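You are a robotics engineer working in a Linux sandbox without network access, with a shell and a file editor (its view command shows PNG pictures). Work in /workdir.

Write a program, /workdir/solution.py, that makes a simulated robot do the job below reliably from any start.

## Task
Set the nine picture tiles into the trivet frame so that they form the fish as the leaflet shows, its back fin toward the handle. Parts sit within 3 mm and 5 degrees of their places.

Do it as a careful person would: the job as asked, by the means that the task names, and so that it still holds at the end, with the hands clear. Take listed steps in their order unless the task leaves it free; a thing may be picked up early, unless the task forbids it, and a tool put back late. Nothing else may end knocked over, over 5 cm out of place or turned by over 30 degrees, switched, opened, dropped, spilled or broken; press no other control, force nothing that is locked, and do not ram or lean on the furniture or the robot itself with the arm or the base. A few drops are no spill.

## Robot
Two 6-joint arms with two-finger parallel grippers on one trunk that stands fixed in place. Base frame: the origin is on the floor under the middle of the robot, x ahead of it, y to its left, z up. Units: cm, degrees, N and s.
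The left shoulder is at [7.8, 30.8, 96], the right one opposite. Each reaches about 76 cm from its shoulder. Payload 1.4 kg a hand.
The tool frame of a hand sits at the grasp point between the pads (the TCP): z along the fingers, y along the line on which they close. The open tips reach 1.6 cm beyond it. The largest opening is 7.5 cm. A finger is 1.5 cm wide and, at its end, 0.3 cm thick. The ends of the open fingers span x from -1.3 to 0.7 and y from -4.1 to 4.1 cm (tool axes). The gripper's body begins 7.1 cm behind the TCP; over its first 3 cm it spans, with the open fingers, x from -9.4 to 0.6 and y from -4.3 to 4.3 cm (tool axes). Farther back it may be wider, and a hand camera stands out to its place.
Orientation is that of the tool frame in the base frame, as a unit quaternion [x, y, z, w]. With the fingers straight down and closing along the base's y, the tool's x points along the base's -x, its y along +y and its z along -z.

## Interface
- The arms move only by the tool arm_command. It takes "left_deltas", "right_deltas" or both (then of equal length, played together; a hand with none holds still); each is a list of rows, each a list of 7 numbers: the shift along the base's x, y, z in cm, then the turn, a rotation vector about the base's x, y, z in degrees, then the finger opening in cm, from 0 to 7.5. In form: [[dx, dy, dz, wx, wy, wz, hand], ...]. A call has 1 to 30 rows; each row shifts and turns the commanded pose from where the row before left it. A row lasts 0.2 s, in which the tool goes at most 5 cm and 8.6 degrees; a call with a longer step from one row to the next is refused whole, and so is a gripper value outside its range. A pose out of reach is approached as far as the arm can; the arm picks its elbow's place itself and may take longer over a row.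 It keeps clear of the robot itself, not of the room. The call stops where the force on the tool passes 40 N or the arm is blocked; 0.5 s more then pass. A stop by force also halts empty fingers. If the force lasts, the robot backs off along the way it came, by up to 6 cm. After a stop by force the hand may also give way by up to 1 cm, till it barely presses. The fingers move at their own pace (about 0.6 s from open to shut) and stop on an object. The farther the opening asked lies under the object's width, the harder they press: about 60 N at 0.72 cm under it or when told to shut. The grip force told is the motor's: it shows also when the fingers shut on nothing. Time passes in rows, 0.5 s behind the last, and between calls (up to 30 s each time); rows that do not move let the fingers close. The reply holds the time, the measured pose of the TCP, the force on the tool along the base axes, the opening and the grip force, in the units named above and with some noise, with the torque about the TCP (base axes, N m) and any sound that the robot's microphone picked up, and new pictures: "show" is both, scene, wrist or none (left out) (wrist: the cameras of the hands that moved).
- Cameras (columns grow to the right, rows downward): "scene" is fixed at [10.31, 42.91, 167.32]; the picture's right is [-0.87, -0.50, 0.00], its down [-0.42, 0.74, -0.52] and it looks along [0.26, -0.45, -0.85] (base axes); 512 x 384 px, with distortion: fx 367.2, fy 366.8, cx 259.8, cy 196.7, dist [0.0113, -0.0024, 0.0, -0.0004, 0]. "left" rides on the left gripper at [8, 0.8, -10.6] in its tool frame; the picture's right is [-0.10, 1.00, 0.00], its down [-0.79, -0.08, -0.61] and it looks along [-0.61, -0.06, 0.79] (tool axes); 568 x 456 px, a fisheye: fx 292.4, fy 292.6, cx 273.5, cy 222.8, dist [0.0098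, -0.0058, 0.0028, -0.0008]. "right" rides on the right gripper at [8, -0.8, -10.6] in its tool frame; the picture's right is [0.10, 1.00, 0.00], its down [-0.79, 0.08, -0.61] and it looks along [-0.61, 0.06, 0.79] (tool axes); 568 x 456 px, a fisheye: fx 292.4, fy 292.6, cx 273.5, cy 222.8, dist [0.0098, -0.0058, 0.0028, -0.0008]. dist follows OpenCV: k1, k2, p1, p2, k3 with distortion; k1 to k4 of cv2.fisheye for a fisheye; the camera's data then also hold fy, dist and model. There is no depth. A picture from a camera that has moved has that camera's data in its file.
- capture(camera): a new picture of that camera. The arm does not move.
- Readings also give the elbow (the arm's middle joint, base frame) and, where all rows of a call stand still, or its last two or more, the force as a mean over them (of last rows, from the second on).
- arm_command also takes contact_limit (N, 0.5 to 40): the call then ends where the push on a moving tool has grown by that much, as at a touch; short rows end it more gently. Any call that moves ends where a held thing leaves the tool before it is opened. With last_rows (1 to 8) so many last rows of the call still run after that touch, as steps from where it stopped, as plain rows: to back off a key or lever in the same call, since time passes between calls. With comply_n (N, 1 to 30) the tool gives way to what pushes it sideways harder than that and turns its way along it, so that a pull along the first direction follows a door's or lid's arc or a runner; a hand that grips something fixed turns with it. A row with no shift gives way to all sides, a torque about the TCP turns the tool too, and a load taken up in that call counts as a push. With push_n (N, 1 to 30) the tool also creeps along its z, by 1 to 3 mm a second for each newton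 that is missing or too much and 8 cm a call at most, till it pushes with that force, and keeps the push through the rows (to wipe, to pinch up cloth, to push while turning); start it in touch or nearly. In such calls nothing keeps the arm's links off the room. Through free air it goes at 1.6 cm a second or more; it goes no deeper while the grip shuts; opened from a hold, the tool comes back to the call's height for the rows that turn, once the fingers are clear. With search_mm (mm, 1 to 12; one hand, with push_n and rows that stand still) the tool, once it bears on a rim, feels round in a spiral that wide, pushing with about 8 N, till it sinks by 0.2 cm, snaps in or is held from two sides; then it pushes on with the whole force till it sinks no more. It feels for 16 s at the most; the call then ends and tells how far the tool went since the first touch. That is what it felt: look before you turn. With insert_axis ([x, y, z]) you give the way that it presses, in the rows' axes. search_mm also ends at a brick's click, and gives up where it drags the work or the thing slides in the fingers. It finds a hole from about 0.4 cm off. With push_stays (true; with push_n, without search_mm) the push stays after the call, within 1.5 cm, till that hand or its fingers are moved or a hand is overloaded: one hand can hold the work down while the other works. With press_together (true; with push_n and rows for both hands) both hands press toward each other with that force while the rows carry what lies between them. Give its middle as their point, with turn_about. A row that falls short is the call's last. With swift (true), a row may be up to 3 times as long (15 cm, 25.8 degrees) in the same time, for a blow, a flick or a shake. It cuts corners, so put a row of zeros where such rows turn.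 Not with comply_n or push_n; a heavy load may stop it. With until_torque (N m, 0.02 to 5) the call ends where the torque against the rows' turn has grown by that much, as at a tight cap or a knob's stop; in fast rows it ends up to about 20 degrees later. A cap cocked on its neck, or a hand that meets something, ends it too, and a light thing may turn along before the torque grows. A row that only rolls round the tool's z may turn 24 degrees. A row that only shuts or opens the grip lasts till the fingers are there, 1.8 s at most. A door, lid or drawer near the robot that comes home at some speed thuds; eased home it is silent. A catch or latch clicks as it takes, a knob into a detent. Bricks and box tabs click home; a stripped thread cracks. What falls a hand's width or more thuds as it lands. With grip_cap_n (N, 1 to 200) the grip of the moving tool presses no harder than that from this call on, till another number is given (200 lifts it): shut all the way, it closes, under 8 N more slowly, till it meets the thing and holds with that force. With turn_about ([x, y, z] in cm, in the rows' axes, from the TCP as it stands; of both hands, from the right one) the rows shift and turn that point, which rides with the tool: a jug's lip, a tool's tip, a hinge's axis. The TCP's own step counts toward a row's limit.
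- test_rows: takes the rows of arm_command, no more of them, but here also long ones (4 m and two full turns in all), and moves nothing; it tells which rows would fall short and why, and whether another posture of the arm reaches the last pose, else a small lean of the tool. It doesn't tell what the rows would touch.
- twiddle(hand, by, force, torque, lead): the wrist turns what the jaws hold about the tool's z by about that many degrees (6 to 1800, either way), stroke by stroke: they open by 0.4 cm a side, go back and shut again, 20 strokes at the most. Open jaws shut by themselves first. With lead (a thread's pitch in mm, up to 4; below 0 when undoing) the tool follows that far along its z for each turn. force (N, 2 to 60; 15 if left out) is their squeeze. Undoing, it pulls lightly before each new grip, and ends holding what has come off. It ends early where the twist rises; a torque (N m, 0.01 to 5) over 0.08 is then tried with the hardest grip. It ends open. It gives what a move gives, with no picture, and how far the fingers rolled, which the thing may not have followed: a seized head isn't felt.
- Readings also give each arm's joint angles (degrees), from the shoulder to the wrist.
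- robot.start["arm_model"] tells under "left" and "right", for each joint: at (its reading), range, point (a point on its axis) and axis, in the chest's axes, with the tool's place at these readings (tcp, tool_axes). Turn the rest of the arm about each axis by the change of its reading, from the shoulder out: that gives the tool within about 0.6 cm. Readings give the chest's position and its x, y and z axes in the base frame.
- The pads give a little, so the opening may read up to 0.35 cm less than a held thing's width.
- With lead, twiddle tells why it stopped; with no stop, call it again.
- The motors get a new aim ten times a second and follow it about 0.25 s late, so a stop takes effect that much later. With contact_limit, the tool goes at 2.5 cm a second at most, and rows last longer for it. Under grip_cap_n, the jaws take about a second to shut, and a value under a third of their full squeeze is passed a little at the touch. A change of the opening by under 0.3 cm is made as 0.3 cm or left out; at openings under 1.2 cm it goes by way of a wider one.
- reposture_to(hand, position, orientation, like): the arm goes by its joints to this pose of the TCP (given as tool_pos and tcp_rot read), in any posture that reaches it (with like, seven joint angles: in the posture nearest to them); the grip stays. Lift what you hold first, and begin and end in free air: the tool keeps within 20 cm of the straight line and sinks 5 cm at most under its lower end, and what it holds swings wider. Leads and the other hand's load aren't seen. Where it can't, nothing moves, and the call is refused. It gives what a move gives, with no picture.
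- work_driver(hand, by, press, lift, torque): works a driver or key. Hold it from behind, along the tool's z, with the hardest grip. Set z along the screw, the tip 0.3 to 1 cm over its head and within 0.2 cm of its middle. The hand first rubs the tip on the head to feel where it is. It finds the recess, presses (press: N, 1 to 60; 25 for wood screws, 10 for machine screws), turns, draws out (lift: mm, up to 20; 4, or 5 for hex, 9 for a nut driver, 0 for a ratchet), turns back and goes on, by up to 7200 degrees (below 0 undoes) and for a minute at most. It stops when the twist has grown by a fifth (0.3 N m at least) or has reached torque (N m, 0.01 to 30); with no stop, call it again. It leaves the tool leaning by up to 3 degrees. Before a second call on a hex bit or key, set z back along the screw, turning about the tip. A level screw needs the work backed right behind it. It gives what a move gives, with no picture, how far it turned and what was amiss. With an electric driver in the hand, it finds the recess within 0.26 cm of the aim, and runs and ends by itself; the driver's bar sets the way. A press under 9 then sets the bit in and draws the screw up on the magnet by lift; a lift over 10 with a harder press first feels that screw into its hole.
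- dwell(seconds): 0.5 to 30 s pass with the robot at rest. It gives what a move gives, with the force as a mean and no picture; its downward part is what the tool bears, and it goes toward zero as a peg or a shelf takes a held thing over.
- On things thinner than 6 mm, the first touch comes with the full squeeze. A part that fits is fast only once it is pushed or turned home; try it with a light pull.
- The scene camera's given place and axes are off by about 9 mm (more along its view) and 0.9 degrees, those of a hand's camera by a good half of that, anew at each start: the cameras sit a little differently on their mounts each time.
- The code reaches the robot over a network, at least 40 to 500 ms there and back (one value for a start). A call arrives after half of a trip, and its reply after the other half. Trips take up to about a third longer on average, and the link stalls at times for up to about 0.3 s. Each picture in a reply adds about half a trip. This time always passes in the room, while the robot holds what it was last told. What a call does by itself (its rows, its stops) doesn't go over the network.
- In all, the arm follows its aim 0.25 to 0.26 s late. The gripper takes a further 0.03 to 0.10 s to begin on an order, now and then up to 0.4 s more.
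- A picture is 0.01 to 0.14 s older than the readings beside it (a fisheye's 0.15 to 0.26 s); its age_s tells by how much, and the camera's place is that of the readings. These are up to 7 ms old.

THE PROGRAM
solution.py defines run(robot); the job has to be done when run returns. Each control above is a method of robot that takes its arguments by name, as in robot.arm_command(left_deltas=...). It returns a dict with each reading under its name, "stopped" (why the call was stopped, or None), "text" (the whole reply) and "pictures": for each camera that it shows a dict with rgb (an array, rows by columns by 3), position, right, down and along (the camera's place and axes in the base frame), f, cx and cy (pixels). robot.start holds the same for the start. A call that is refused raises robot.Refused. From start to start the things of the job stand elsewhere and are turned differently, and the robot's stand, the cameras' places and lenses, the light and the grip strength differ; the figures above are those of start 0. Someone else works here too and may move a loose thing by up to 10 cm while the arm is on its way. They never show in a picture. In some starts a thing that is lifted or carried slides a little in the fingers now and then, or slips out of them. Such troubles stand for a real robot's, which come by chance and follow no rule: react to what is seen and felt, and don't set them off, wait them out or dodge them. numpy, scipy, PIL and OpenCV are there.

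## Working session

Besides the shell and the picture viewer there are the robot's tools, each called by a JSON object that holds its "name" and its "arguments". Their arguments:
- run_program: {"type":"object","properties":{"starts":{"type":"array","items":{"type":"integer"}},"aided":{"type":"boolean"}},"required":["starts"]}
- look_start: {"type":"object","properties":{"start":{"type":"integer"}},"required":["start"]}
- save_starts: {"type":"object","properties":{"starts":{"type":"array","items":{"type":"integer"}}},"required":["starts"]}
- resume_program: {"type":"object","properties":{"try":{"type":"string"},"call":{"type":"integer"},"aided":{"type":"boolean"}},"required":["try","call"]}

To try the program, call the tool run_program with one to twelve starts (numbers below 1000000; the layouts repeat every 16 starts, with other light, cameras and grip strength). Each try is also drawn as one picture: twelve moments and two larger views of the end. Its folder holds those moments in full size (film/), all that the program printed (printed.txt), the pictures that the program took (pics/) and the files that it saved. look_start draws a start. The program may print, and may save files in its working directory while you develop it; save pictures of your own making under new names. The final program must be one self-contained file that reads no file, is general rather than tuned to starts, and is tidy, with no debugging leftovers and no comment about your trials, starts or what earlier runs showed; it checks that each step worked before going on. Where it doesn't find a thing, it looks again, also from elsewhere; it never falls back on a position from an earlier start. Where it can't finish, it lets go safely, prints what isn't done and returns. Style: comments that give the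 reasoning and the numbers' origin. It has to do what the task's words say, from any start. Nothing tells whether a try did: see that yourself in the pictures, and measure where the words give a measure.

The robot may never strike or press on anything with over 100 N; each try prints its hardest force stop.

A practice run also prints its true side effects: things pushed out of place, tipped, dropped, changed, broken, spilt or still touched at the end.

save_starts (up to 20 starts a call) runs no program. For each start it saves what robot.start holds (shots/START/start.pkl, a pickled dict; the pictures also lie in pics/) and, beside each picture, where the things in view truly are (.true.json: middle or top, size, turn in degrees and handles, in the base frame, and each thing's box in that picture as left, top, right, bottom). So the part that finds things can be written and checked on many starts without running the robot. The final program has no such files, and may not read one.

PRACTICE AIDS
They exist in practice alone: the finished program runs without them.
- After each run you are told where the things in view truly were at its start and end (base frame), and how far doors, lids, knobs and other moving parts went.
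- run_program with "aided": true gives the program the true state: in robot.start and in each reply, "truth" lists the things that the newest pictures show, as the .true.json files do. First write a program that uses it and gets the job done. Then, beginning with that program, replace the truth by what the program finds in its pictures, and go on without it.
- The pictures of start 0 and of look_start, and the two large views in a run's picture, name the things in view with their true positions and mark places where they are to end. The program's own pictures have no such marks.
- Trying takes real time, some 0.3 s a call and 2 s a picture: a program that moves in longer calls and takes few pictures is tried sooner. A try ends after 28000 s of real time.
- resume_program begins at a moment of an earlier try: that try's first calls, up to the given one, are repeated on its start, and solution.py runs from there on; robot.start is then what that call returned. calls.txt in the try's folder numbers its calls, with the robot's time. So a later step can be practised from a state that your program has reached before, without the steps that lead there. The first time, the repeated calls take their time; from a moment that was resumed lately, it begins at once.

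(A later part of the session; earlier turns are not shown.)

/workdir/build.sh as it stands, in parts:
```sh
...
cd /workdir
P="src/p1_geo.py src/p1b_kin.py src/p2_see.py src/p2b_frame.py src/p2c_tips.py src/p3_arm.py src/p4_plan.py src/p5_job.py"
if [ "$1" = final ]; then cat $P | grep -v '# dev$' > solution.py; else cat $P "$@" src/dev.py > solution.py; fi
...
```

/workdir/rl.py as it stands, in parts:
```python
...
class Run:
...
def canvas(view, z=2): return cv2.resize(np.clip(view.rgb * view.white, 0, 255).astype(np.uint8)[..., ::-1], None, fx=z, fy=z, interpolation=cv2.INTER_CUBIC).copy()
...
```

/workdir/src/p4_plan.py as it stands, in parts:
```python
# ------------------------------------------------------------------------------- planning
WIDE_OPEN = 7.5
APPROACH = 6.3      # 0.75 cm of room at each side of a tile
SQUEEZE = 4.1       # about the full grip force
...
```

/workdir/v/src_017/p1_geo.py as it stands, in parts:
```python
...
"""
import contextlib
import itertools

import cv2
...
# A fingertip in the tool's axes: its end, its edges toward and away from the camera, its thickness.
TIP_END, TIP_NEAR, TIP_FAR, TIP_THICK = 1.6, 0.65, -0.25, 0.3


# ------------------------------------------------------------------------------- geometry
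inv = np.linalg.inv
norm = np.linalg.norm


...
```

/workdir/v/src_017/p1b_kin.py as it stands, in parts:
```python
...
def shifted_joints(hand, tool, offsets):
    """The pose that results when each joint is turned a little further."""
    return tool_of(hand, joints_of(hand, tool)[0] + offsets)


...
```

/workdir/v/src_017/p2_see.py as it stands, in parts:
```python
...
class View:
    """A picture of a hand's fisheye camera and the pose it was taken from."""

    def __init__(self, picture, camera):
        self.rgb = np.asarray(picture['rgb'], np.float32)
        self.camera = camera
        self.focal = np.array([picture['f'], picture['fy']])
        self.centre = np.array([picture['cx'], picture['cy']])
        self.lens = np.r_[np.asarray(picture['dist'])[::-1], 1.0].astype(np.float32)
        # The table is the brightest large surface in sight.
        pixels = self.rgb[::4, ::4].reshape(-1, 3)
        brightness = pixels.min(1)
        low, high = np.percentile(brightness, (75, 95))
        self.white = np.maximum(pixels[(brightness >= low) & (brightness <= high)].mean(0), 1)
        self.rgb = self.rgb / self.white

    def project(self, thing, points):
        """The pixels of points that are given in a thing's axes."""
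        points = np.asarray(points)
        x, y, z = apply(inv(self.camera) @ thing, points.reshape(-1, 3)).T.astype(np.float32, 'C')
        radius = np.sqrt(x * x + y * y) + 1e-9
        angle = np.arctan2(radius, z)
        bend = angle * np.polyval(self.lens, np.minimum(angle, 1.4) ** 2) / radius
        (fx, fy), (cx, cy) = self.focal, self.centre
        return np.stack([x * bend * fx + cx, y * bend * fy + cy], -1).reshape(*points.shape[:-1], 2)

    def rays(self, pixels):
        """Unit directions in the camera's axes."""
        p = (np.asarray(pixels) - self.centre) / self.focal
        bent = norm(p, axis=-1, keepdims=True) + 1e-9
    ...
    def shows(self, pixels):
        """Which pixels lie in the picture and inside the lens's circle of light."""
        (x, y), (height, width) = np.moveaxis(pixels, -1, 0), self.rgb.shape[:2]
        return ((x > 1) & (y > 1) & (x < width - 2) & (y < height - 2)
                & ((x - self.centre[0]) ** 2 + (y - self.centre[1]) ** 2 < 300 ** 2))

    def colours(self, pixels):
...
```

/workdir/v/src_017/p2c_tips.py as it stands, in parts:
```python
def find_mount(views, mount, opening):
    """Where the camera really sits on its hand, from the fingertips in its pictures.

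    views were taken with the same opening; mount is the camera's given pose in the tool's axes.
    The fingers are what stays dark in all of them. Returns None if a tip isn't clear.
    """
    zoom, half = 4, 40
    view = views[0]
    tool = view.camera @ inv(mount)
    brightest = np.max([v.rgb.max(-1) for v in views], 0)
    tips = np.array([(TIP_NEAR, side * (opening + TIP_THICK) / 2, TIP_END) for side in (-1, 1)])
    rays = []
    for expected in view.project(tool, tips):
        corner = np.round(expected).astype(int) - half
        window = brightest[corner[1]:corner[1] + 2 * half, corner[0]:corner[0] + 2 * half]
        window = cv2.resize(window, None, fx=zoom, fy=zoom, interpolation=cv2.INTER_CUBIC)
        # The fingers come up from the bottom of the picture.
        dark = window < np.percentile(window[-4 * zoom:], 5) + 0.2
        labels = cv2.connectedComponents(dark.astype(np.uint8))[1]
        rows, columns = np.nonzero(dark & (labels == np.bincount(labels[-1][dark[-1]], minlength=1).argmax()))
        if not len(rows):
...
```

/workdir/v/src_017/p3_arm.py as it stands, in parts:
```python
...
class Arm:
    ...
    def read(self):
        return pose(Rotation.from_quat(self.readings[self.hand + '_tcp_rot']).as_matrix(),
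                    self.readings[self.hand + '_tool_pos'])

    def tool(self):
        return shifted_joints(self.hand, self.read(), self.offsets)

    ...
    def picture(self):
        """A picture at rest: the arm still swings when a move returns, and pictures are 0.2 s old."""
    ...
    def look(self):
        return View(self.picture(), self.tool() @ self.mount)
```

```bash
cd /workdir && cat src/p5_job.py
```

```text
# -------------------------------------------------------------------------------- the job
# Poses (x, y, z, yaw, lean) of the left hand, mirrored for the right. From a round of lookouts
# the two cameras see the table in front of the robot from three angles each.
ROUNDS_OF_LOOKOUTS = [[(27, 27, 98, 0, 0), (39, 26, 98, 0, 25), (38, 14, 97, -22, 32)],
                      [(33, 14, 100, -30, 10), (40, 30, 101, -35, 25), (30, 20, 96, 10, 25)]]
PARKED = (21, 47, 97, 20, 0)
SEARCH_POINTS = [(x, y) for y in (-20, 20, 0, -38, 38) for x in (48, 32)]
CLEAR_MATCH = 0.45      # fit_tile gives the right tile 0.5 to 0.95, look-alikes up to 0.4
NUDGE_REACH = 2.0       # a tile that is further off its pocket is picked up again
MOST_NUDGES, MOST_STEPS = 5, 30     # for one tile; a plain one takes two steps, fetch and deliver
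CARRYING = TABLE + THICK + HOVER    # the height of a carried tile's top


def mirrored(hand, x, y, z, yaw, lean):
    return hand_pose(x, y * SIDES[hand], z, yaw * SIDES[hand], lean)


def levelled(thing):
    return level(*thing[:3, 3], yaw_of(thing))


def difference(first, second):
    """How far two poses are apart, in cm; five degrees count as one."""
    change = to_vector(inv(first) @ second)
    return max(norm(change[:3]), norm(change[3:]) / 5)


def corner_error(offset):
    """How far a tile's worst corner is from its place along the pocket's sides."""
    return abs(offset[:2, 3]).max() + HALF * np.radians(abs(yaw_of(offset)))


def sits(offset, eye):
    """Whether a tile is down in its pocket; offset and the camera's place are in the pocket's axes.

    One that has caught on a rib has a corner 0.3 to 0.5 cm too high. Depth is seen to about 1% of
    the distance, so the tile is also judged by where its corners show in the plane it should lie in.
    """
    places = np.array([(x, y, 0) for x in (-HALF, HALF) for y in (-HALF, HALF)])
    corners = apply(offset, places)
    in_plane = eye + (corners - eye) * eye[2] / (eye[2] - corners[:, 2:])
    sits.dbg = corners[:, 2].max(), abs(in_plane - places).max(), norm(eye)  # dev
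    return corners[:, 2].max() < 0.014 * norm(eye) and abs(in_plane - places).max() < 0.28


def overhang(offset):
    """The side on which a tile's underside sticks out of its pocket most.

    Returns a pose at the pocket's edge, x outward, where a push would bring it in, and how far out it is.
    """
    turns = [level(yaw=yaw) for yaw in range(0, 360, 90)]
    corners = [(HALF, HALF, -THICK), (HALF, -HALF, -THICK)]
    out = np.array([apply(inv(turn) @ offset @ turn, corners)[:, 0] - HALF for turn in turns])
    side = out.max(1).argmax()
    left, right = out[side]
    # A push toward the corner that is further out also turns the tile straight.
    return turns[side] @ level(HALF, 0.7 * HALF * (left - right) / (abs(left) + abs(right))), out.max()


def best_tile(view, name, guesses, **options):
    """The best of the guesses once refined, and its match; the pose is None if none is clear."""
    tile, match = max((fit_tile(view, name, guess, **options) for guess in guesses),
                      key=lambda fit: fit[1], default=(None, 0.0))
    return (tile if match > CLEAR_MATCH else None), match


def find_tile(view, name, expected, reach=13):
    """A tile's pose in a close picture: where it is expected, or else within reach of that."""
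    tile, match = best_tile(view, name, [expected])
    if match < 0.6:
        guesses = [guess for on_table in (True, False)
                   for guess in guess_tiles(view, name, level(*expected[:3, 3]), reach, reach, on_table)]
        tile, match = best_tile(view, name, [expected] + guesses)
    note('tile', name, match=match, tile=tile, expected=expected)  # dev
    return tile


class Job:
    def __init__(self, robot):
        self.readings = dict(robot.start)
        self.arms = [Arm(hand, robot, self.readings) for hand in SIDES]
        self.table = None
        self.working = None     # the arm that is not parked
        self.carrier = None     # the arm that holds a tile
        self.held = None        # that tile's pose in the tool's axes
        self.spot = None        # where it is to be laid down; None for its pocket
        self.doubt = None       # a point round which things are not as the map has them
        self.grips = []         # the grips (hand, side) that have been tried on the present tile
        self.deliveries = 0     # how often it has been brought to its pocket in the present grip
        self.nudges = 0         # how often it has been nudged since

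    # ---- looking over the table
    def calibrate(self, shots):
        """Sets each arm's camera mount and joint offsets; returns the frame's pose, if it is seen.

        shots holds each arm's pictures, each with the tool's pose as read.
        """
        sightings, first, handle = [], None, np.zeros(4)
        for arm in self.arms:
            mount = find_mount([View(picture, read @ arm.mount) for picture, read in shots[arm]],
                               arm.mount, WIDE_OPEN)
            if mount is None:
                return None
            arm.mount = mount
            for picture, read in shots[arm]:
                view = View(picture, read @ mount)
                fits = (fit_frame(view, guess) for guess in guess_frame(view, level(45, 0, TABLE), 25, 35))
                frame, covariance = next(filter(None, fits), (None, None))
                if frame is not None:
                    first = frame if first is None else first
                    quarters = level(yaw=90 * round(yaw_of(inv(frame) @ first) / 90))
                    turn = np.kron(np.eye(2), quarters[:3, :3])
                    handle += handle_side(view, frame @ quarters)
                    sightings.append((arm.hand, read, inv(read) @ frame @ quarters, turn.T @ covariance @ turn))
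        hands = [hand for hand, *_ in sightings]
        if min(map(hands.count, SIDES)) < 2 or handle.max() < 0.5:
            return None
        offsets, frame = fit_joint_offsets(sightings, first)
        for arm in self.arms:
            arm.offsets = offsets[arm.hand]
        note('calibrated', offsets=offsets, mounts={a.hand: a.mount for a in self.arms}, frame=frame)  # dev
        return frame @ level(yaw=90 * handle.argmax())

    def survey(self):
        """Finds the frame, the leaflet, the tiles and room to lay a tile down."""
        shots = {arm: [] for arm in self.arms}
        for arm in self.arms:
            arm.move(mirrored(arm.hand, *PARKED))
        for lookouts in ROUNDS_OF_LOOKOUTS:
            for arm in self.arms:
                for place in lookouts:
                    with contextlib.suppress(Trouble):      # a picture from short of it serves as well
                        arm.move(mirrored(arm.hand, *place))
                    shots[arm].append((arm.picture(), arm.read()))
                arm.move(mirrored(arm.hand, *PARKED))
            if (frame := self.calibrate(shots)) is not None:
                break
        else:
            raise GiveUp('the frame is not in sight')
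        left, right = [[View(picture, shifted_joints(arm.hand, read, arm.offsets) @ arm.mount)
                        for picture, read in shots[arm]] for arm in self.arms]
        self.table = Table(frame, find_leaflet([left, right], frame))
        views = [view for pair in zip(left, right) for view in pair]
        for name in TILES:
            found = []
            for view in views[2:] + views[:2]:      # the middle lookouts show the most
                plane = level(42, view.camera[1, 3], TABLE + THICK)
                found.append(best_tile(view, name, guess_tiles(view, name, plane, 30, 32),
                                       slack=(0.5, 2.0), reaches=(4, 3, 2, 2)))
                if found[-1][1] > 0.62:
                    break
            tile, match = max(found, key=lambda fit: fit[1])
            note('search', name, match=match, tile=tile)  # dev
            if tile is not None:
                self.table.loose[name] = level(*tile[:2, 3], TABLE + THICK, yaw_of(tile))
        self.table.find_spots(views)
        note('table', spots=self.table.spots, leaflet=self.table.leaflet)  # dev
        # A tile that isn't on the map would be in the way unawares.
        for name in TILES:
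            if name not in self.table.loose:
                self.seek(name, SEARCH_POINTS)

    def views_round(self, points):
        """Pictures of these points, each from two sides, taken as they are asked for."""
        for point in points:
            for arm, tool in self.table.viewpoints(self.arms, point):
                self.travel(arm, tool)
                yield arm.look(), point

    def sight_frame(self, view, expected, tiles):
        """The frame's pose in a picture, near the expected one or else within 13 cm, or None.

        tiles are those in the air; these and the loose ones may hide parts of it.
        """
        def guesses():
            yield expected
            yield from guess_frame(view, levelled(expected), 13, 13)

        hiding = list(self.table.loose.values()) + tiles
        fits = (fit_frame(view, guess, self.table.seated, hiding, 2.0, (20, 14, 10, 7, 4, 3, 3)) for guess in guesses())
        frame, _ = next(filter(None, fits), (None, None))
        note('frame', fit=frame, expected=expected, others=hiding, seated=list(self.table.seated), agree=fit_frame.dbg[2].sum(), found=fit_frame.dbg[1].sum())  # dev
        if frame is not None:
            self.table.frame = level(*frame[:2, 3], TABLE, yaw_of(frame))
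        return frame

    def enter(self, view, name, tile):
        """Puts a loose tile on the map. An arm's idea of height is up to 0.6 cm off, so the
        height is that of the table or, for a tile that lies on the frame, taken from the frame."""
        table = self.table
        table.loose.pop(name, None)
        flat = tilt_of(tile) < 5 and tile[2, 3] < TABLE + THICK + 1
        if flat and abs(apply(inv(table.frame), tile[:3, 3])[:2]).max() > FRAME_HALF + 1.5:
            tile = level(*tile[:2, 3], TABLE + THICK, yaw_of(tile))
        elif (frame := self.sight_frame(view, table.frame, [tile])) is not None:
            tile = table.frame @ inv(frame) @ tile
        table.loose[name] = tile

    def seek(self, name, points):
        """Looks round these points until a picture shows that tile, or the frame if the tile is held.

        The other tiles that turn up there are entered too.
        """
        table = self.table
        table.loose.pop(name, None)
        for view, point in self.views_round(points):
            in_hand = [self.carrier.tool() @ self.held] if self.carrier else []
            near_frame = norm(table.frame[:2, 3] - point[:2]) < 2 * FRAME_HALF
            frame = self.sight_frame(view, table.frame, in_hand) if near_frame else None
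            for other in TILES:
                if other in table.seated or other == name and self.carrier:
                    continue
                # One that has slipped may lie on the frame, a little higher.
                for height in (THICK, SEATED_TOP + 0.5) if other == name else (THICK,):
                    if (tile := find_tile(view, other, level(*point[:2], TABLE + height), 16)) is not None:
                        self.enter(view, other, tile)
                        break
            if name in table.loose or self.carrier and (frame is not None or not near_frame):
                return
        raise GiveUp('the frame is not to be found' if self.carrier else f'the {name} tile is not to be found')

    # ---- moving about
    def rise(self, arm):
        """Straight up to carrying height."""
        height = CARRYING - DEPTH - points_of(arm.tool(), FINGERTIPS)[:, 2].min()
        if height > 0.5:
            arm.move(raised(arm.tool(), height))

    def travel(self, arm, target):
        """Takes a hand across the table, at carrying height or above, with the other one parked."""
        if self.working not in (None, arm):
            self.park()
        self.working = arm
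        self.rise(arm)
        arm.follow(self.table.route(arm, arm.tool(), target))

    def park(self):
        if self.working:
            self.travel(self.working, mirrored(self.working.hand, *PARKED))
        self.working = None

    # ---- one tile
    def sight_tile(self, arm, name, expected):
        """A loose tile's pose as this arm sees it from near."""
        view = arm.look()
        tile = find_tile(view, name, expected)
        if tile is None:
            raise Trouble(f'the {name} tile is not where it was')
        self.enter(view, name, tile)
        # Under a few degrees, the table's level is surer than the tilt seen in one tile.
        return levelled(tile) if tilt_of(tile) < 4 else tile

    def fetch(self, name):
        """Grips and lifts a tile, unless it turns out to have moved."""
        table = self.table
        arm, way, self.spot = table.plan(self.arms, name, self.grips)
        note('plan', name, hand=arm.hand, way=WAYS[way], spot=self.spot)  # dev
        expected, grip, arm.opening = table.loose[name], GRIPS[way], APPROACH
        self.travel(arm, raised(expected @ grip, HOVER))
        tile = self.sight_tile(arm, name, expected)
        if difference(expected, tile) > 2:
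            return
        # The fingers go down beside the tile only once a look from just above it agrees.
        for height, across, upright in ((DEPTH + 1.0, 0.3, 0.4), (0, 0.2, 0.1)):
            for _ in range(3):
                arm.settle(raised(tile @ grip, height), across, upright, 1.5)
                expected, tile = tile, self.sight_tile(arm, name, tile)
                if difference(expected, tile) > 1:
                    return
                miss = (raised(tile @ grip, height) - arm.tool())[:3, 3]
                if norm(miss[:2]) < across + 0.2 and abs(miss[2]) < upright + 0.08:
                    break
        held = inv(arm.tool()) @ tile
        self.grips.append((arm.hand, WAYS[way][0]))
        self.deliveries = self.nudges = 0
        arm.set_fingers(SQUEEZE)
        note('gripped', name, miss=to_vector(inv(tile @ grip) @ arm.tool()), opening=self.readings[arm.hand + '_opening'])  # dev
        self.carrier, self.held = arm, level(y=-held[1, 3]) @ held      # the fingers centre it
        del table.loose[name]
        if arm.holds():
            self.rise(arm)
        if not arm.holds():
            raise Trouble(f'the {name} tile is not in the fingers')

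    def sight_load(self, name):
        """Finds the held tile, which may have slid, in a new picture; returns the picture."""
        arm = self.carrier
        view, tool = arm.look(), arm.tool()
        tile = find_tile(view, name, tool @ self.held, 3) if arm.holds() else None
        if tile is None:
            raise Trouble(f'the {name} tile does not show in the fingers')
        self.held = inv(tool) @ tile
        return view

    def let_go(self, opening):
        arm, self.carrier = self.carrier, None
        arm.set_fingers(opening)
        self.rise(arm)

    def lay_down(self, name, spot):
        """Puts the held tile on the table. The arm is soft: a few millimetres too deep are a touch."""
        arm, table = self.carrier, self.table
        try:
            self.travel(arm, raised(spot, HOVER) @ inv(self.held))
            arm.move(raised(spot, -0.1) @ inv(self.held))
        except Trouble:
            if self.carrier.holds():
                table.spots = table.spots[norm(table.spots - spot[:3, 3], axis=1) > HALF]
            raise
        arm.relax()
        table.loose[name] = spot
        self.let_go(APPROACH)

    def drop_height(self, name):
        """How low the held tile can go over its pocket with tile and fingertips touching nothing."""
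        tips = apply(inv(self.held), FINGERTIPS)
        beside = [inv(pocket(name)) @ pocket(other) for other in self.table.seated]
        over_tile = any((box_distance(tile, tips * (1, 1, 0), (-HALF, -HALF, -1), (HALF, HALF, 1)) < 0.3).any()
                        for tile in beside)
        return max(-tips[:, 2].min() - (0 if over_tile else SEATED_TOP - RIM_TOP), RIB_TOP - FLOOR) + 0.22

    def insert(self, name):
        """Lines the held tile up just over its pocket and lets it drop in."""
        arm, frame = self.carrier, self.table.frame

        def over_pocket(height):
            return frame @ raised(pocket(name), height) @ inv(self.held)

        def measure():
            view = self.sight_load(name)
            seen = self.sight_frame(view, frame, [arm.tool() @ self.held])
            if seen is None or difference(frame, seen) > 2:
                raise Trouble('the frame is not where it was')
            return seen

        self.travel(arm, over_pocket(CARRYING - TABLE - SEATED_TOP))
        frame = measure()
        if not np.isfinite(self.table.cost(arm, over_pocket(1), 1.0)):
            raise Trouble(f'the {name} tile cannot be brought to its pocket as it is held')
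        # It comes into line while it is still above the seated tiles.
        arm.settle(over_pocket(THICK + 0.6), 0.15, 0.4, 1.2)
        frame = measure()
        for tolerance in (0.11, 0.12, 0.13, 0.15, 0.17, 0.2):
            height = self.drop_height(name)
            arm.settle(over_pocket(height), 0.06, 0.12, 0.7, 6)
            frame = measure()
            offset = inv(frame @ pocket(name)) @ arm.tool() @ self.held
            note('over', name, offset=to_vector(offset), height=height)  # dev
            if corner_error(offset) < tolerance and offset[2, 3] < height + 0.25 and tilt_of(offset) < 3:
                self.let_go(RELEASE)
                self.check_seat(arm.look(), name)
                return
        raise Trouble(f'the {name} tile does not come into line with its pocket')

    def deliver(self, name):
        """Takes the held tile where it was planned to go or, if it can't get there, lays it down."""
        arm, table = self.carrier, self.table
        target = table.home(name) if self.spot is None else self.spot
        self.deliveries += 1
        if (self.deliveries > (3 if self.spot is None else 1)
                or not np.isfinite(table.cost(arm, target @ inv(self.held), 0.95))):
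            self.lay_down(name, table.nearest_spot(arm, name, self.held))
        elif self.spot is None:
            self.insert(name)
        else:
            self.lay_down(name, self.spot)
            self.grips.pop()        # this one served

    def check_seat(self, view, name):
        """Enters a tile as seated if the picture shows it down in its pocket, else as loose.

        Returns the pocket's pose as seen.
        """
        table = self.table
        if name in table.seated:
            table.seated.remove(name)
        table.loose.pop(name, None)
        tile = find_tile(view, name, table.home(name), 5)
        if tile is None:
            raise Trouble(f'the {name} tile does not show in the frame')
        frame = self.sight_frame(view, table.frame, [tile])
        if frame is None:
            raise Trouble('the frame is not where it was')
        home = frame @ pocket(name)
        if sits(inv(home) @ tile, apply(inv(home), view.camera[:3, 3])):
            table.seated.append(name)
        else:
            table.loose[name] = table.home(name) @ inv(home) @ tile
        note('placed', name, offset=to_vector(inv(home) @ tile), sits=name in table.seated, why=np.array(sits.dbg))  # dev
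        return home

    def off_pocket(self, name):
        return inv(self.table.home(name)) @ self.table.loose[name]

    def nudge(self, name):
        """Pushes a tile that has caught on a rib or on the rim into its pocket, from the side."""
        table = self.table
        hands = np.array([hand_pose(0, 0, 0, yaw, lean) @ level(-TIP_NEAR, 0, -TIP_END) for yaw, lean, _ in WAYS])
        stops = [level(), level(*overhang(self.off_pocket(name))[0][:3, 3] * 1.6)]
        costs = [sum(table.cost(arm, table.home(name) @ stop @ hands) for stop in stops) + PLACE_COSTS
                 for arm in self.arms]
        arm, way = np.unravel_index(np.argmin(costs), np.shape(costs))
        self.nudges += 1
        if not np.isfinite(costs[arm][way]):
            return
        arm, hand = self.arms[arm], hands[way]
        arm.opening = APPROACH
        self.travel(arm, raised(table.home(name) @ hand, CARRYING - TABLE - SEATED_TOP))
        home = self.check_seat(arm.look(), name)
        if name in table.seated or corner_error(self.off_pocket(name)) > NUDGE_REACH:
            return
        edge, out = overhang(self.off_pocket(name))
        front = apply(inv(level(yaw=yaw_of(edge))) @ hand, SHUT_TIPS)[:, 0].min()
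        note('nudge', name, hand=arm.hand, way=WAYS[way], edge=edge, out=out, front=front)  # dev

        def tips_at(distance, height):
            return home @ level(*apply(edge, (distance - front, 0, height))) @ hand

        # The tips go down to just under the level of the seated tiles. If they land on one,
        # they must only rest on it: friction holds back a soft arm that presses.
        arm.opening = 0.0
        arm.move(tips_at(out + 0.8, 2.5))
        arm.settle(tips_at(out + 0.8, 1.0), 0.2, 0.3, 2.0)
        arm.move(tips_at(out + 0.8, -0.3))
        arm.relax()
        height = (arm.tool() - tips_at(out + 0.8, 0))[2, 3] + 0.05
        # Each try pushes a little further; the pocket stops the tile and the arm gives way.
        for distance in (out + 0.2, -0.15 * self.nudges):
            arm.settle(tips_at(distance, height), 0.1, 0.2, 3.0, 4)
        arm.move(tips_at(0.2, 2.5))
        arm.opening = APPROACH
        arm.move(raised(home @ hand, CARRYING - TABLE - SEATED_TOP))
        self.check_seat(arm.look(), name)

    def take_stock(self):
        """After trouble: notes where to look, and whether the tile is still in the fingers."""
        arm = self.working
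        if self.carrier and not self.carrier.holds():
            arm, self.carrier = self.carrier, None
            arm.set_fingers(RELEASE)
        if arm:
            self.doubt = arm.tool()[:3, 3]

    def set_tile(self, name):
        """Takes the step that the state of things calls for until the tile is seated."""
        table, self.grips, self.nudges = self.table, [], 0
        for _ in range(MOST_STEPS):
            if name in table.seated:
                return
            try:
                if self.doubt is not None or not (self.carrier or name in table.loose):
                    points, self.doubt = [] if self.doubt is None else [self.doubt], None
                    self.seek(name, points + [table.frame[:3, 3]] + SEARCH_POINTS)
                elif self.carrier:
                    self.deliver(name)
                elif corner_error(self.off_pocket(name)) < NUDGE_REACH and self.nudges < MOST_NUDGES:
                    self.nudge(name)
                else:
                    self.fetch(name)
            except Trouble as trouble:
                print(f'Setting the {name} tile: {trouble}.')
                self.take_stock()
        if name not in table.seated:
            raise GiveUp(f'the {name} tile could not be set')

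    def missing(self):
        return [name for name in TILES if self.table is None or name not in self.table.seated]

    def inspect(self):
        """Looks at the whole picture; a tile that doesn't show in its pocket counts as seated no more."""
        unconfirmed = TILES
        for view, _ in self.views_round([self.table.frame[:3, 3]]):
            for name in unconfirmed:
                with contextlib.suppress(Trouble):
                    self.check_seat(view, name)
            if not (unconfirmed := self.missing()):
                return

    def clear_hands(self):
        """Lays down what is still held and takes the hands away from the work."""
        for _ in range(5):
            try:
                if self.carrier:
                    name = self.missing()[0]
                    self.lay_down(name, self.table.nearest_spot(self.carrier, name, self.held))
                self.park()
                return
            except Trouble as trouble:
                print(f'Clearing the hands: {trouble}.')
                self.take_stock()

    def set_all(self):
        self.survey()
        for name in TILES:
            self.set_tile(name)
        self.inspect()
        for name in TILES:
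            self.set_tile(name)


def run(robot):
    job = Job(robot)
    try:
        job.set_all()
    except (Trouble, GiveUp) as trouble:
        print(f'Giving up: {trouble}.')
    job.clear_hands()
    print(f'Not set in the frame: {", ".join(job.missing())}.' if job.missing() else 'All nine tiles are seated.')
```

```bash
cd /workdir && cat t30.py; echo ------; cat rl.py; echo ------; cat t28.py; echo -----; cat t20.py; echo ----; cat src/x_drop.py; echo ----; cat src/dev.py; echo ---; cat brief.py; ls runs
```

```text
from rl import *
from scipy.optimize import minimize
S=[]
for d,h in (('runs/019_start4','left'),('runs/017_start3','right')):
    R=Run(d)
    for o in (7.5,6.3,4.7):
        ns=[n for n,c in R.caps.items() if c['hand']==h and abs(c['rd'][h+'_opening']-o)<0.1]
        vs=[R.view(n) for n in ns]
        m=np.percentile([v.rgb.max(-1) for v in vs],90,axis=0)<0.5
        S.append((vs[0],R.tool(ns[0]),o,m))
def mask(v,tool,o,p):
    x1,x2,w,z1,z2,bx,by=p
    m=np.zeros(v.rgb.shape[:2],np.uint8)
    def fill(pts):
        pts=np.array(pts,float); t=np.linspace(0,1,6)[:,None,None,None]
        px=v.project(tool,(pts[:,None]*t+pts[None]*(1-t)).reshape(-1,3))
        cv2.fillConvexPoly(m,cv2.convexHull(np.round(px*8).astype(np.int32)),1,cv2.LINE_8,3)
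    for s in(-1,1):
        fill([(x,s*(o/2+y),z) for x,y,z in ((TIP_NEAR,0,TIP_END),(TIP_FAR,0,TIP_END),(TIP_NEAR,TIP_THICK,TIP_END),(x1,w,z1),(x2,0,z2),(x1,0,z1),(x1,w,-7.1),(x1,0,-7.1))])
    fill([(x,s*by,z) for s in(-1,1) for x,z in((bx,-7.1),(bx,-10.5))])
    return m
def cost(p): 
    return sum(((mask(v,t,o,p)>0)!=m)[:345,90:480].sum() for v,t,o,m in S)/len(S)
p=np.array([2.0,-2,2,-5.5,-5,2.8,4.3])
for k in range(3):
    r=minimize(cost,p,method='Nelder-Mead',options=dict(initial_simplex=np.vstack([p,p+0.5*np.eye(7)]),maxfev=500)); p=r.x; print(p,r.fun)
ims=[]
for v,t,o,m in S:
    im=canvas(v,1); cs,_=cv2.findContours(mask(v,t,o,p),cv2.RETR_LIST,cv2.CHAIN_APPROX_NONE); cv2.drawContours(im,cs,-1,(0,0,255),1); ims.append(im[130:])
cv2.imwrite('v/a.png',np.vstack([np.hstack(ims[:3]),np.hstack(ims[3:])]))
------
# run-log helpers
import glob, pickle, json
for _f in sorted(glob.glob('/workdir/src/p[1-5]*.py')): exec(compile(open(_f).read(),_f,'exec'))
np.set_printoptions(precision=2, suppress=True, linewidth=220)
def note(*a, **k): pass
def cam(p): return pose(Rotation.from_matrix(np.column_stack([p['right'],p['down'],p['along']])).as_matrix(),p['position'])
def toolread(r,h): return pose(Rotation.from_quat(r[h+'_tcp_rot']).as_matrix(),r[h+'_tool_pos'])
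def wrap(a): return (a+180)%360-180
class Run:
    def __init__(s, d):
        s.d = d; s.L = pickle.load(open(d + '/log.pkl', 'rb'))
        s.files = [f for f in sorted(glob.glob(d + '/pics/*.png'), key=lambda f: int(f.split('/')[-1].split('_')[0])) if not f.split('/')[-1].startswith('000')]
        s.caps = {}; rd = {}; k = 0; s.offsets = s.mounts = None
        for i, e in enumerate(s.L):
            if e['kind'] == 'calibrated': s.offsets, s.mounts = e['offsets'], e['mounts']
            if e['kind'] == 'call':
                rd = {**rd, **e['reply']}
                if e['call'] == 'capture':
                    h = e['args']['camera']; notes = []
                    for x in s.L[i+1:]:
                        if x['kind'] == 'call': break
                        notes.append(x)
                    s.caps[e['n']] = dict(hand=h, file=s.files[k] if k < len(s.files) else None, pic=e['reply']['pictures'][h], rd=rd, notes=notes, truth=e['reply'].get('truth')); k += 1
    def tool(s, n):
        c = s.caps[n]; return shifted_joints(c['hand'], toolread(c['rd'], c['hand']), s.offsets[c['hand']])
    def view(s, n):
        c = s.caps[n]; p = dict(c['pic']); p['rgb'] = cv2.imread(c['file'])[..., ::-1]
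        return View(p, s.tool(n) @ s.mounts[c['hand']])
    def note(s, n, kind):
        return next((x for x in s.caps[n]['notes'] if x['kind'] == kind), None)
    def truth(s, n, name):
        return next((t for t in s.caps[n]['truth'] or [] if name in t['name']), None)
def canvas(view, z=2): return cv2.resize(np.clip(view.rgb * view.white, 0, 255).astype(np.uint8)[..., ::-1], None, fx=z, fy=z, interpolation=cv2.INTER_CUBIC).copy()
def dots(im, px, col, z=2, r=1):
    for p in px: cv2.circle(im, tuple(np.round((np.asarray(p) + 0.5) * z * 16 - 8).astype(int)), r * 16, col, -1, cv2.LINE_AA, 4)
------
# refit the frame at every close view with the present code
from rl import *
import sys
for d in sys.argv[1:]:
    R=Run(d); D=[]
    for n,c in R.caps.items():
        for x in c['notes']:
            if x['kind']=='frame':
                v=R.view(n); r=fit_frame(v,x['expected'],x['seated'],x['others'],2.0,(20,14,10,7,4,3,3))
                ch=None if r is None or x['fit'] is None else to_vector(inv(x['fit'])@r[0])
                if ch is None or norm(ch[:3])>0.08: print(d,n,'old',None if x['fit'] is None else to_vector(x['fit']),'new',None if r is None else to_vector(r[0]),fit_frame.dbg[2].sum(),fit_frame.dbg[1].sum())
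                else: D.append(ch)
    print(len(D),np.std(D,0))
-----
from rl import *
import sys
R = Run(sys.argv[1]); n = int(sys.argv[2]); v = R.view(n); f = R.note(n, 'frame')
fit = fit_frame(v, f['expected'], f['seated'], f['others'], 2.0, (20, 14, 10, 7, 4, 3, 3) if len(sys.argv) < 4 else (8, 5, 3, 3))
px, found, agree, res = fit_frame.dbg
im = canvas(v); dots(im, px[agree], (0, 255, 0)); dots(im, px[found & ~agree], (0, 0, 255))
dots(im, v.project(f['expected'], frame_edges(apply(inv(f['expected']), v.camera[:3,3]))[0]), (255,0,0))
cv2.imwrite('v/a.png', im); print(found.sum(), agree.sum(), np.percentile(res[found], (50, 75, 90)), None if fit is None else to_vector(fit[0]), to_vector(f['expected']))
----

# dev: drop tiles over the frame
DROP = {'teal': (-2.6, -2.6, 30), 'yellow': (0, 2.4, 15), 'blue': (-1, -4.3, 20), 'pink': (5.2, -2.0, 25), 'orange': (-5.22, 0, 0), 'green': (1.5, 1.5, 30), 'purple': (-6.5, 0, 10), 'red': (1.2, 0, 25), 'grey': (0, 1.5, 0)}
_insert = Job.insert
def insert(self, name):
    if name not in DROP: return _insert(self, name)
    x, y, yaw = DROP.pop(name); arm = self.carrier
    opts = [self.table.frame @ raised(pocket(name), CARRYING - TABLE - SEATED_TOP) @ level(x, y, 0, k * yaw) @ inv(self.held) for k in (1, -1, 0)]
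    self.travel(arm, next((o for o in opts if arm.strain(o) < 0.9), opts[-1]))
    arm.set_fingers(RELEASE); arm.set_fingers(SQUEEZE)
    note('dropped', name)
    raise Trouble('dropped for a test')
Job.insert = insert
----

import pickle, time, traceback
LOG = []
def note(kind, name='', **data):
    LOG.append(dict(kind=kind, name=name, **data))
class Spy:
    def __init__(s, robot):
        s.robot, s.start, s.Refused, s.n = robot, robot.start, robot.Refused, 0
        s.keep('start', {}, robot.start)
    def keep(s, call, args, r):
        e = {k: v for k, v in r.items() if k != 'pictures'}
        e['pictures'] = {c: {k: v for k, v in p.items() if k != 'rgb'} for c, p in r.get('pictures', {}).items()}
        LOG.append(dict(kind='call', call=call, args=args, reply=e, n=s.n, cpu=time.process_time()))
    def __getattr__(s, call):
        def f(**args):
            r = getattr(s.robot, call)(**args); s.n += 1; s.keep(call, args, r); return r
        return f
_run = run
def run(robot):
    try: _run(Spy(robot))
    except Exception: print(traceback.format_exc()[-700:])
    finally: pickle.dump(LOG, open('log.pkl', 'wb'))
---
# the story of a run: plans, grips, placements, with the truth of the present tile
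from rl import *
import sys
R=Run(sys.argv[1]); a,b=(int(sys.argv[2]),int(sys.argv[3])) if len(sys.argv)>3 else (0,9999)
n=0; cur=None; last=None
def P(m): return None if m is None else np.r_[m[:3,3],yaw_of(m),tilt_of(m)].round(1)
for e in R.L:
    if e['kind']=='call':
        n=e['n']
        if a<=n<=b and e['reply'].get('stopped'): print(n,'STOP',e['reply']['stopped'][:80])
        continue
    if not a<=n<=b: continue
    k=e['kind']
    if k=='plan': cur=e['name']; print(n,'plan',cur,e['hand'],e['way'],P(e['spot']))
    elif k in('dropped',): print(n,k,e['name'])
    elif k=='nudge': print(n,k,e['name'],e['hand'],e['way'],P(e['edge']),round(e['out'],2))
    elif k=='placed': print(n,k,e['name'],e['offset'],e['sits'],e['why'])
    elif k=='frame' and e['fit'] is None: print(n,'no frame',e['agree'],e['found'])
    elif k=='tile' and e['name']==cur and (e['tile'] is None or difference(e['tile'],e['expected'])>1 or e['match']<0.6):
        t=R.truth(n,cur); print(n,'  tile',cur,round(e['match'],2),P(e['tile']),'true',t and (t['centre'],t['yaw']+90,t['tilt']))
002_start1
003_start1
004_start1
005_start1
006_start1
007_start5
008_start0
008_start1
008_start2
008_start3
008_start4
008_start5
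008_start6
008_start7
009_start10
009_start11
009_start12
009_start13
009_start14
009_start15
009_start8
009_start9
010_start1
011_start1
012_start1
013_start1
014_start1
015_start2
016_start2
017_start3
018_start4
019_start4
```

```bash
cd /workdir && cp -r src v/src_019 && python - <<'E'
import re
def sub(f,a,b,c=1):
    s=open(f).read(); assert s.count(a)>=1,(f,a); 
    if c==1: assert s.count(a)==1,(f,a,s.count(a))
    open(f,'w').write(s.replace(a,b))
sub('src/p1_geo.py','import contextlib\n','import contextlib\nimport copy\n')
sub('src/p1_geo.py','''TIP_END, TIP_NEAR, TIP_FAR, TIP_THICK = 1.6, 0.65, -0.25, 0.3
''','''TIP_END, TIP_NEAR, TIP_FAR, TIP_THICK = 1.6, 0.65, -0.25, 0.3
# What a hand's camera sees of the hand, traced in its pictures: a finger (y from its pad) and the palm.
FINGER = np.array([(TIP_NEAR, 0, TIP_END), (TIP_FAR, 0, TIP_END), (TIP_NEAR, TIP_THICK, TIP_END),
                   (-3.8, 0, -3.6), (1.4, 0, -6.1), (1.4, 1.8, -6.1), (1.4, 0, -7.1), (1.4, 1.8, -7.1)])
PALM = np.array([(1.7, y, z) for y in (-4.3, 0, 4.3) for z in (-7.1, -11)])
WIDE_OPEN = 7.5
''')
sub('src/p4_plan.py','WIDE_OPEN = 7.5\n','')
sub('src/p2_see.py','''    """A picture of a hand's fisheye camera and the pose it was taken from."""

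    def __init__(self, picture, camera):
        self.rgb = np.asarray(picture['rgb'], np.float32)
        self.camera = camera
''','''    """A picture of a hand's fisheye camera, which sits at mount in the axes of the tool."""

    def __init__(self, picture, tool, mount, opening=WIDE_OPEN):
        self.rgb = np.asarray(picture['rgb'], np.float32)
        self.tool, self.camera, self.opening = tool, tool @ mount, opening
''')
sub('src/p2_see.py','''        self.rgb = self.rgb / self.white
''','''        self.rgb = self.rgb / self.white
        # The picture's corners lie outside the lens's circle of light.
        self.usable = cv2.circle(np.zeros(self.rgb.shape[:2], np.uint8), self.centre.astype(int).tolist(), 300, 1, -1)
        self.usable[[0, 1, -2, -1]] = self.usable[:, [0, 1, -2, -1]] = 0

    def beside_hand(self):
        """The same view, but what lies behind the hand itself, or within 5 pixels, is not shown."""
        view = copy.copy(self)
        view.usable = self.usable.copy()
        for part in [PALM] + [(FINGER + (0, self.opening / 2, 0)) * (1, side, 1) for side in (-1, 1)]:
            outline = cv2.convexHull(self.project(self.tool, part).astype(np.int32))
            cv2.fillConvexPoly(view.usable, outline, 0)
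            cv2.polylines(view.usable, [outline], True, 0, 10)
        return view
''')
sub('src/p2_see.py','''        """Which pixels lie in the picture and inside the lens's circle of light."""
        (x, y), (height, width) = np.moveaxis(pixels, -1, 0), self.rgb.shape[:2]
        return ((x > 1) & (y > 1) & (x < width - 2) & (y < height - 2)
                & ((x - self.centre[0]) ** 2 + (y - self.centre[1]) ** 2 < 300 ** 2))
''','''        """Which pixels lie in the usable part of the picture."""
        columns, rows = np.moveaxis(np.clip(pixels + 0.5, 0, np.subtract(self.usable.shape[::-1], 1)), -1, 0)
        return self.usable[rows.astype(int), columns.astype(int)] > 0
''')
sub('src/p2c_tips.py','''def find_mount(views, mount, opening):''','''def find_mount(views, mount):''')
sub('src/p2c_tips.py','''    tool = view.camera @ inv(mount)
''','')
sub('src/p2c_tips.py','side * (opening + TIP_THICK)','side * (view.opening + TIP_THICK)')
sub('src/p2c_tips.py','view.project(tool, tips)','view.project(view.tool, tips)')
sub('src/p3_arm.py',"return View(self.picture(), self.tool() @ self.mount)","return View(self.picture(), self.tool(), self.mount, self.readings[self.hand + '_opening'])")
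sub('src/p5_job.py','''            mount = find_mount([View(picture, read @ arm.mount) for picture, read in shots[arm]],
                               arm.mount, WIDE_OPEN)''','''            mount = find_mount([View(picture, read, arm.mount) for picture, read in shots[arm]], arm.mount)''')
sub('src/p5_job.py','view = View(picture, read @ mount)','view = View(picture, read, mount).beside_hand()')
sub('src/p5_job.py','View(picture, shifted_joints(arm.hand, read, arm.offsets) @ arm.mount)','View(picture, shifted_joints(arm.hand, read, arm.offsets), arm.mount)')
sub('src/p5_job.py','''        hiding = list(self.table.loose.values()) + tiles
''','''        view, hiding = view.beside_hand(), list(self.table.loose.values()) + tiles
''')
sub('rl.py','return View(p, s.tool(n) @ s.mounts[c[\'hand\']])',"return View(p, s.tool(n), s.mounts[c['hand']], c['rd'][c['hand']+'_opening'])")
sub('t28.py','v=R.view(n);','v=R.view(n).beside_hand();')
sub('t20.py','v = R.view(n);','v = R.view(n).beside_hand();')
E
cat > t31.py <<'E'
from rl import *
ims=[]
for d,h in (('runs/019_start4','left'),('runs/017_start3','right')):
    R=Run(d)
    for o in (7.5,6.3,4.7):
        ns=[n for n,c in R.caps.items() if c['hand']==h and abs(c['rd'][h+'_opening']-o)<0.1]
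        v=R.view(ns[-1]).beside_hand()
        im=canvas(v,1); cs,_=cv2.findContours(v.usable,cv2.RETR_LIST,cv2.CHAIN_APPROX_NONE); cv2.drawContours(im,cs,-1,(0,0,255),1); ims.append(im)
cv2.imwrite('v/a.png',np.vstack([np.hstack(ims[:3]),np.hstack(ims[3:])]))
E
export OMP_NUM_THREADS=1 OPENBLAS_NUM_THREADS=1; python t31.py; grep -ln "View(" *.py
```

```text
an3.py
an4.py
lib.py
rl.py
solution.py
t1.py
t10.py
t11.py
t12.py
t13.py
t29.py
```

View /workdir/v/a.png

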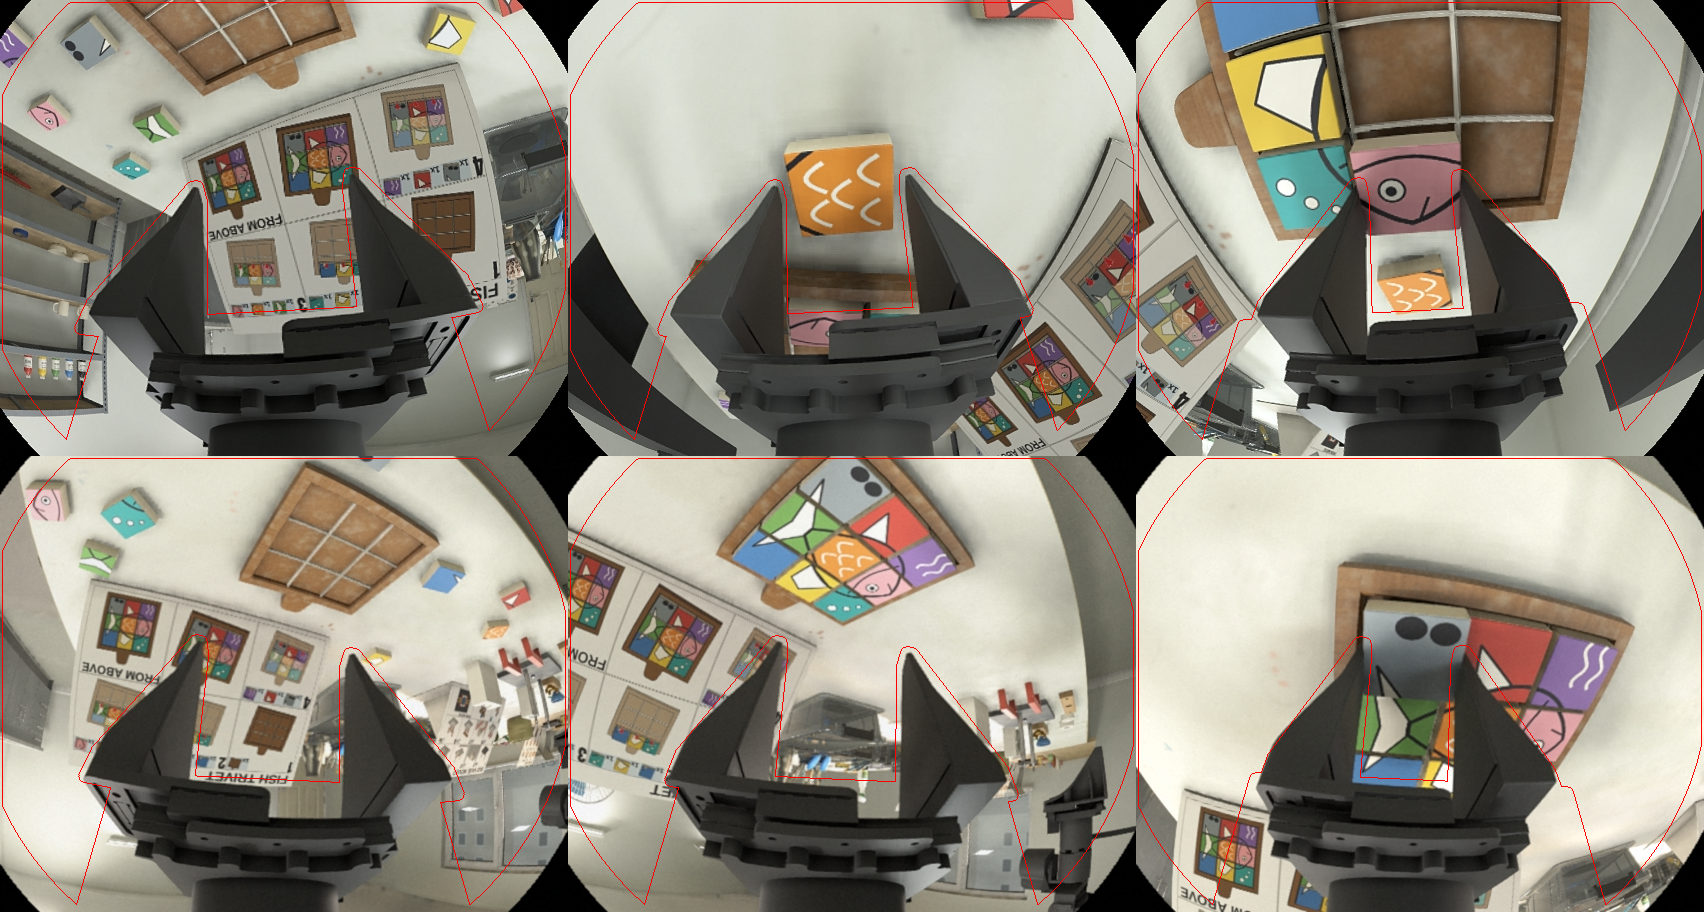

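```bash
cd /workdir && export OMP_NUM_THREADS=1 OPENBLAS_NUM_THREADS=1; (python t28.py runs/019_start4 > v/o1.txt &  python t28.py runs/017_start3 runs/014_start1 > v/o2.txt; wait); cat v/o1.txt v/o2.txt | cut -c1-200
```

```text
runs/019_start4 209 old [36.09 13.39 75.38  1.68 -0.43  0.  ] new [36.02 13.47 75.35  1.7  -0.31  0.39] 147 172
runs/019_start4 214 old [36.24 13.04 75.47  1.46 -1.05 -1.21] new [35.68 13.72 75.25  1.78 -0.08  0.47] 93 108
runs/019_start4 284 old None new [35.97 12.63 75.26  0.33  0.53  0.04] 186 189
runs/019_start4 301 old None new [35.99 12.7  75.24  0.42  0.38  0.08] 184 189
runs/019_start4 318 old None new [36.01 12.71 75.24  0.34  0.28  0.19] 192 195
74 [0.01 0.01 0.01 0.08 0.04 0.04]
runs/017_start3 433 old None new [45.49 -2.25 75.82  0.01 -0.36  1.32] 123 128
runs/017_start3 602 old [45.92 -2.4  75.64  1.54  0.42 -0.15] new [45.9  -2.4  75.76  0.66  0.26 -0.32] 123 123
74 [0.   0.   0.01 0.04 0.04 0.02]
runs/014_start1 279 old [40.7  -3.22 75.42  0.41  0.79 -0.7 ] new [40.7  -3.27 75.33  0.91  0.03 -0.41] 154 161
runs/014_start1 287 old [40.73 -3.23 75.41  0.74  0.69 -0.77] new [40.73 -3.27 75.34  1.14  0.05 -0.53] 159 162
runs/014_start1 302 old [40.91 -3.12 75.52  0.89  0.41 -0.77] new [40.91 -3.17 75.43  1.35 -0.3  -0.5 ] 155 162
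runs/014_start1 310 old [40.87 -3.18 75.48  0.84  0.45 -0.69] new [40.88 -3.22 75.4   1.24 -0.19 -0.44] 153 161
49 [0.   0.   0.01 0.06 0.09 0.03]
```

```bash
cd /workdir && export OMP_NUM_THREADS=1 OPENBLAS_NUM_THREADS=1; python brief.py runs/019_start4 190 235; python t20.py runs/019_start4 214;  python t20.py runs/019_start4 214 s; python t20.py runs/019_start4 214
```

```text
197 dropped blue
201 plan blue right (90, 15, 0.0) None
233 placed blue [ 0.01 -0.15  0.05  0.58  0.27  0.16] True [ 0.08  0.13 16.18]
233 plan pink left (0, 25, 0.0) None
108 93 [0.18 0.44 0.89] [35.68 13.72 75.25  1.78 -0.08  0.47] [36.09 13.39 75.    0.    0.    0.  ]
107 94 [0.19 0.43 0.89] [35.69 13.71 75.25  1.78 -0.11  0.43] [36.09 13.39 75.    0.    0.    0.  ]
108 93 [0.18 0.44 0.89] [35.68 13.72 75.25  1.78 -0.08  0.47] [36.09 13.39 75.    0.    0.    0.  ]
```

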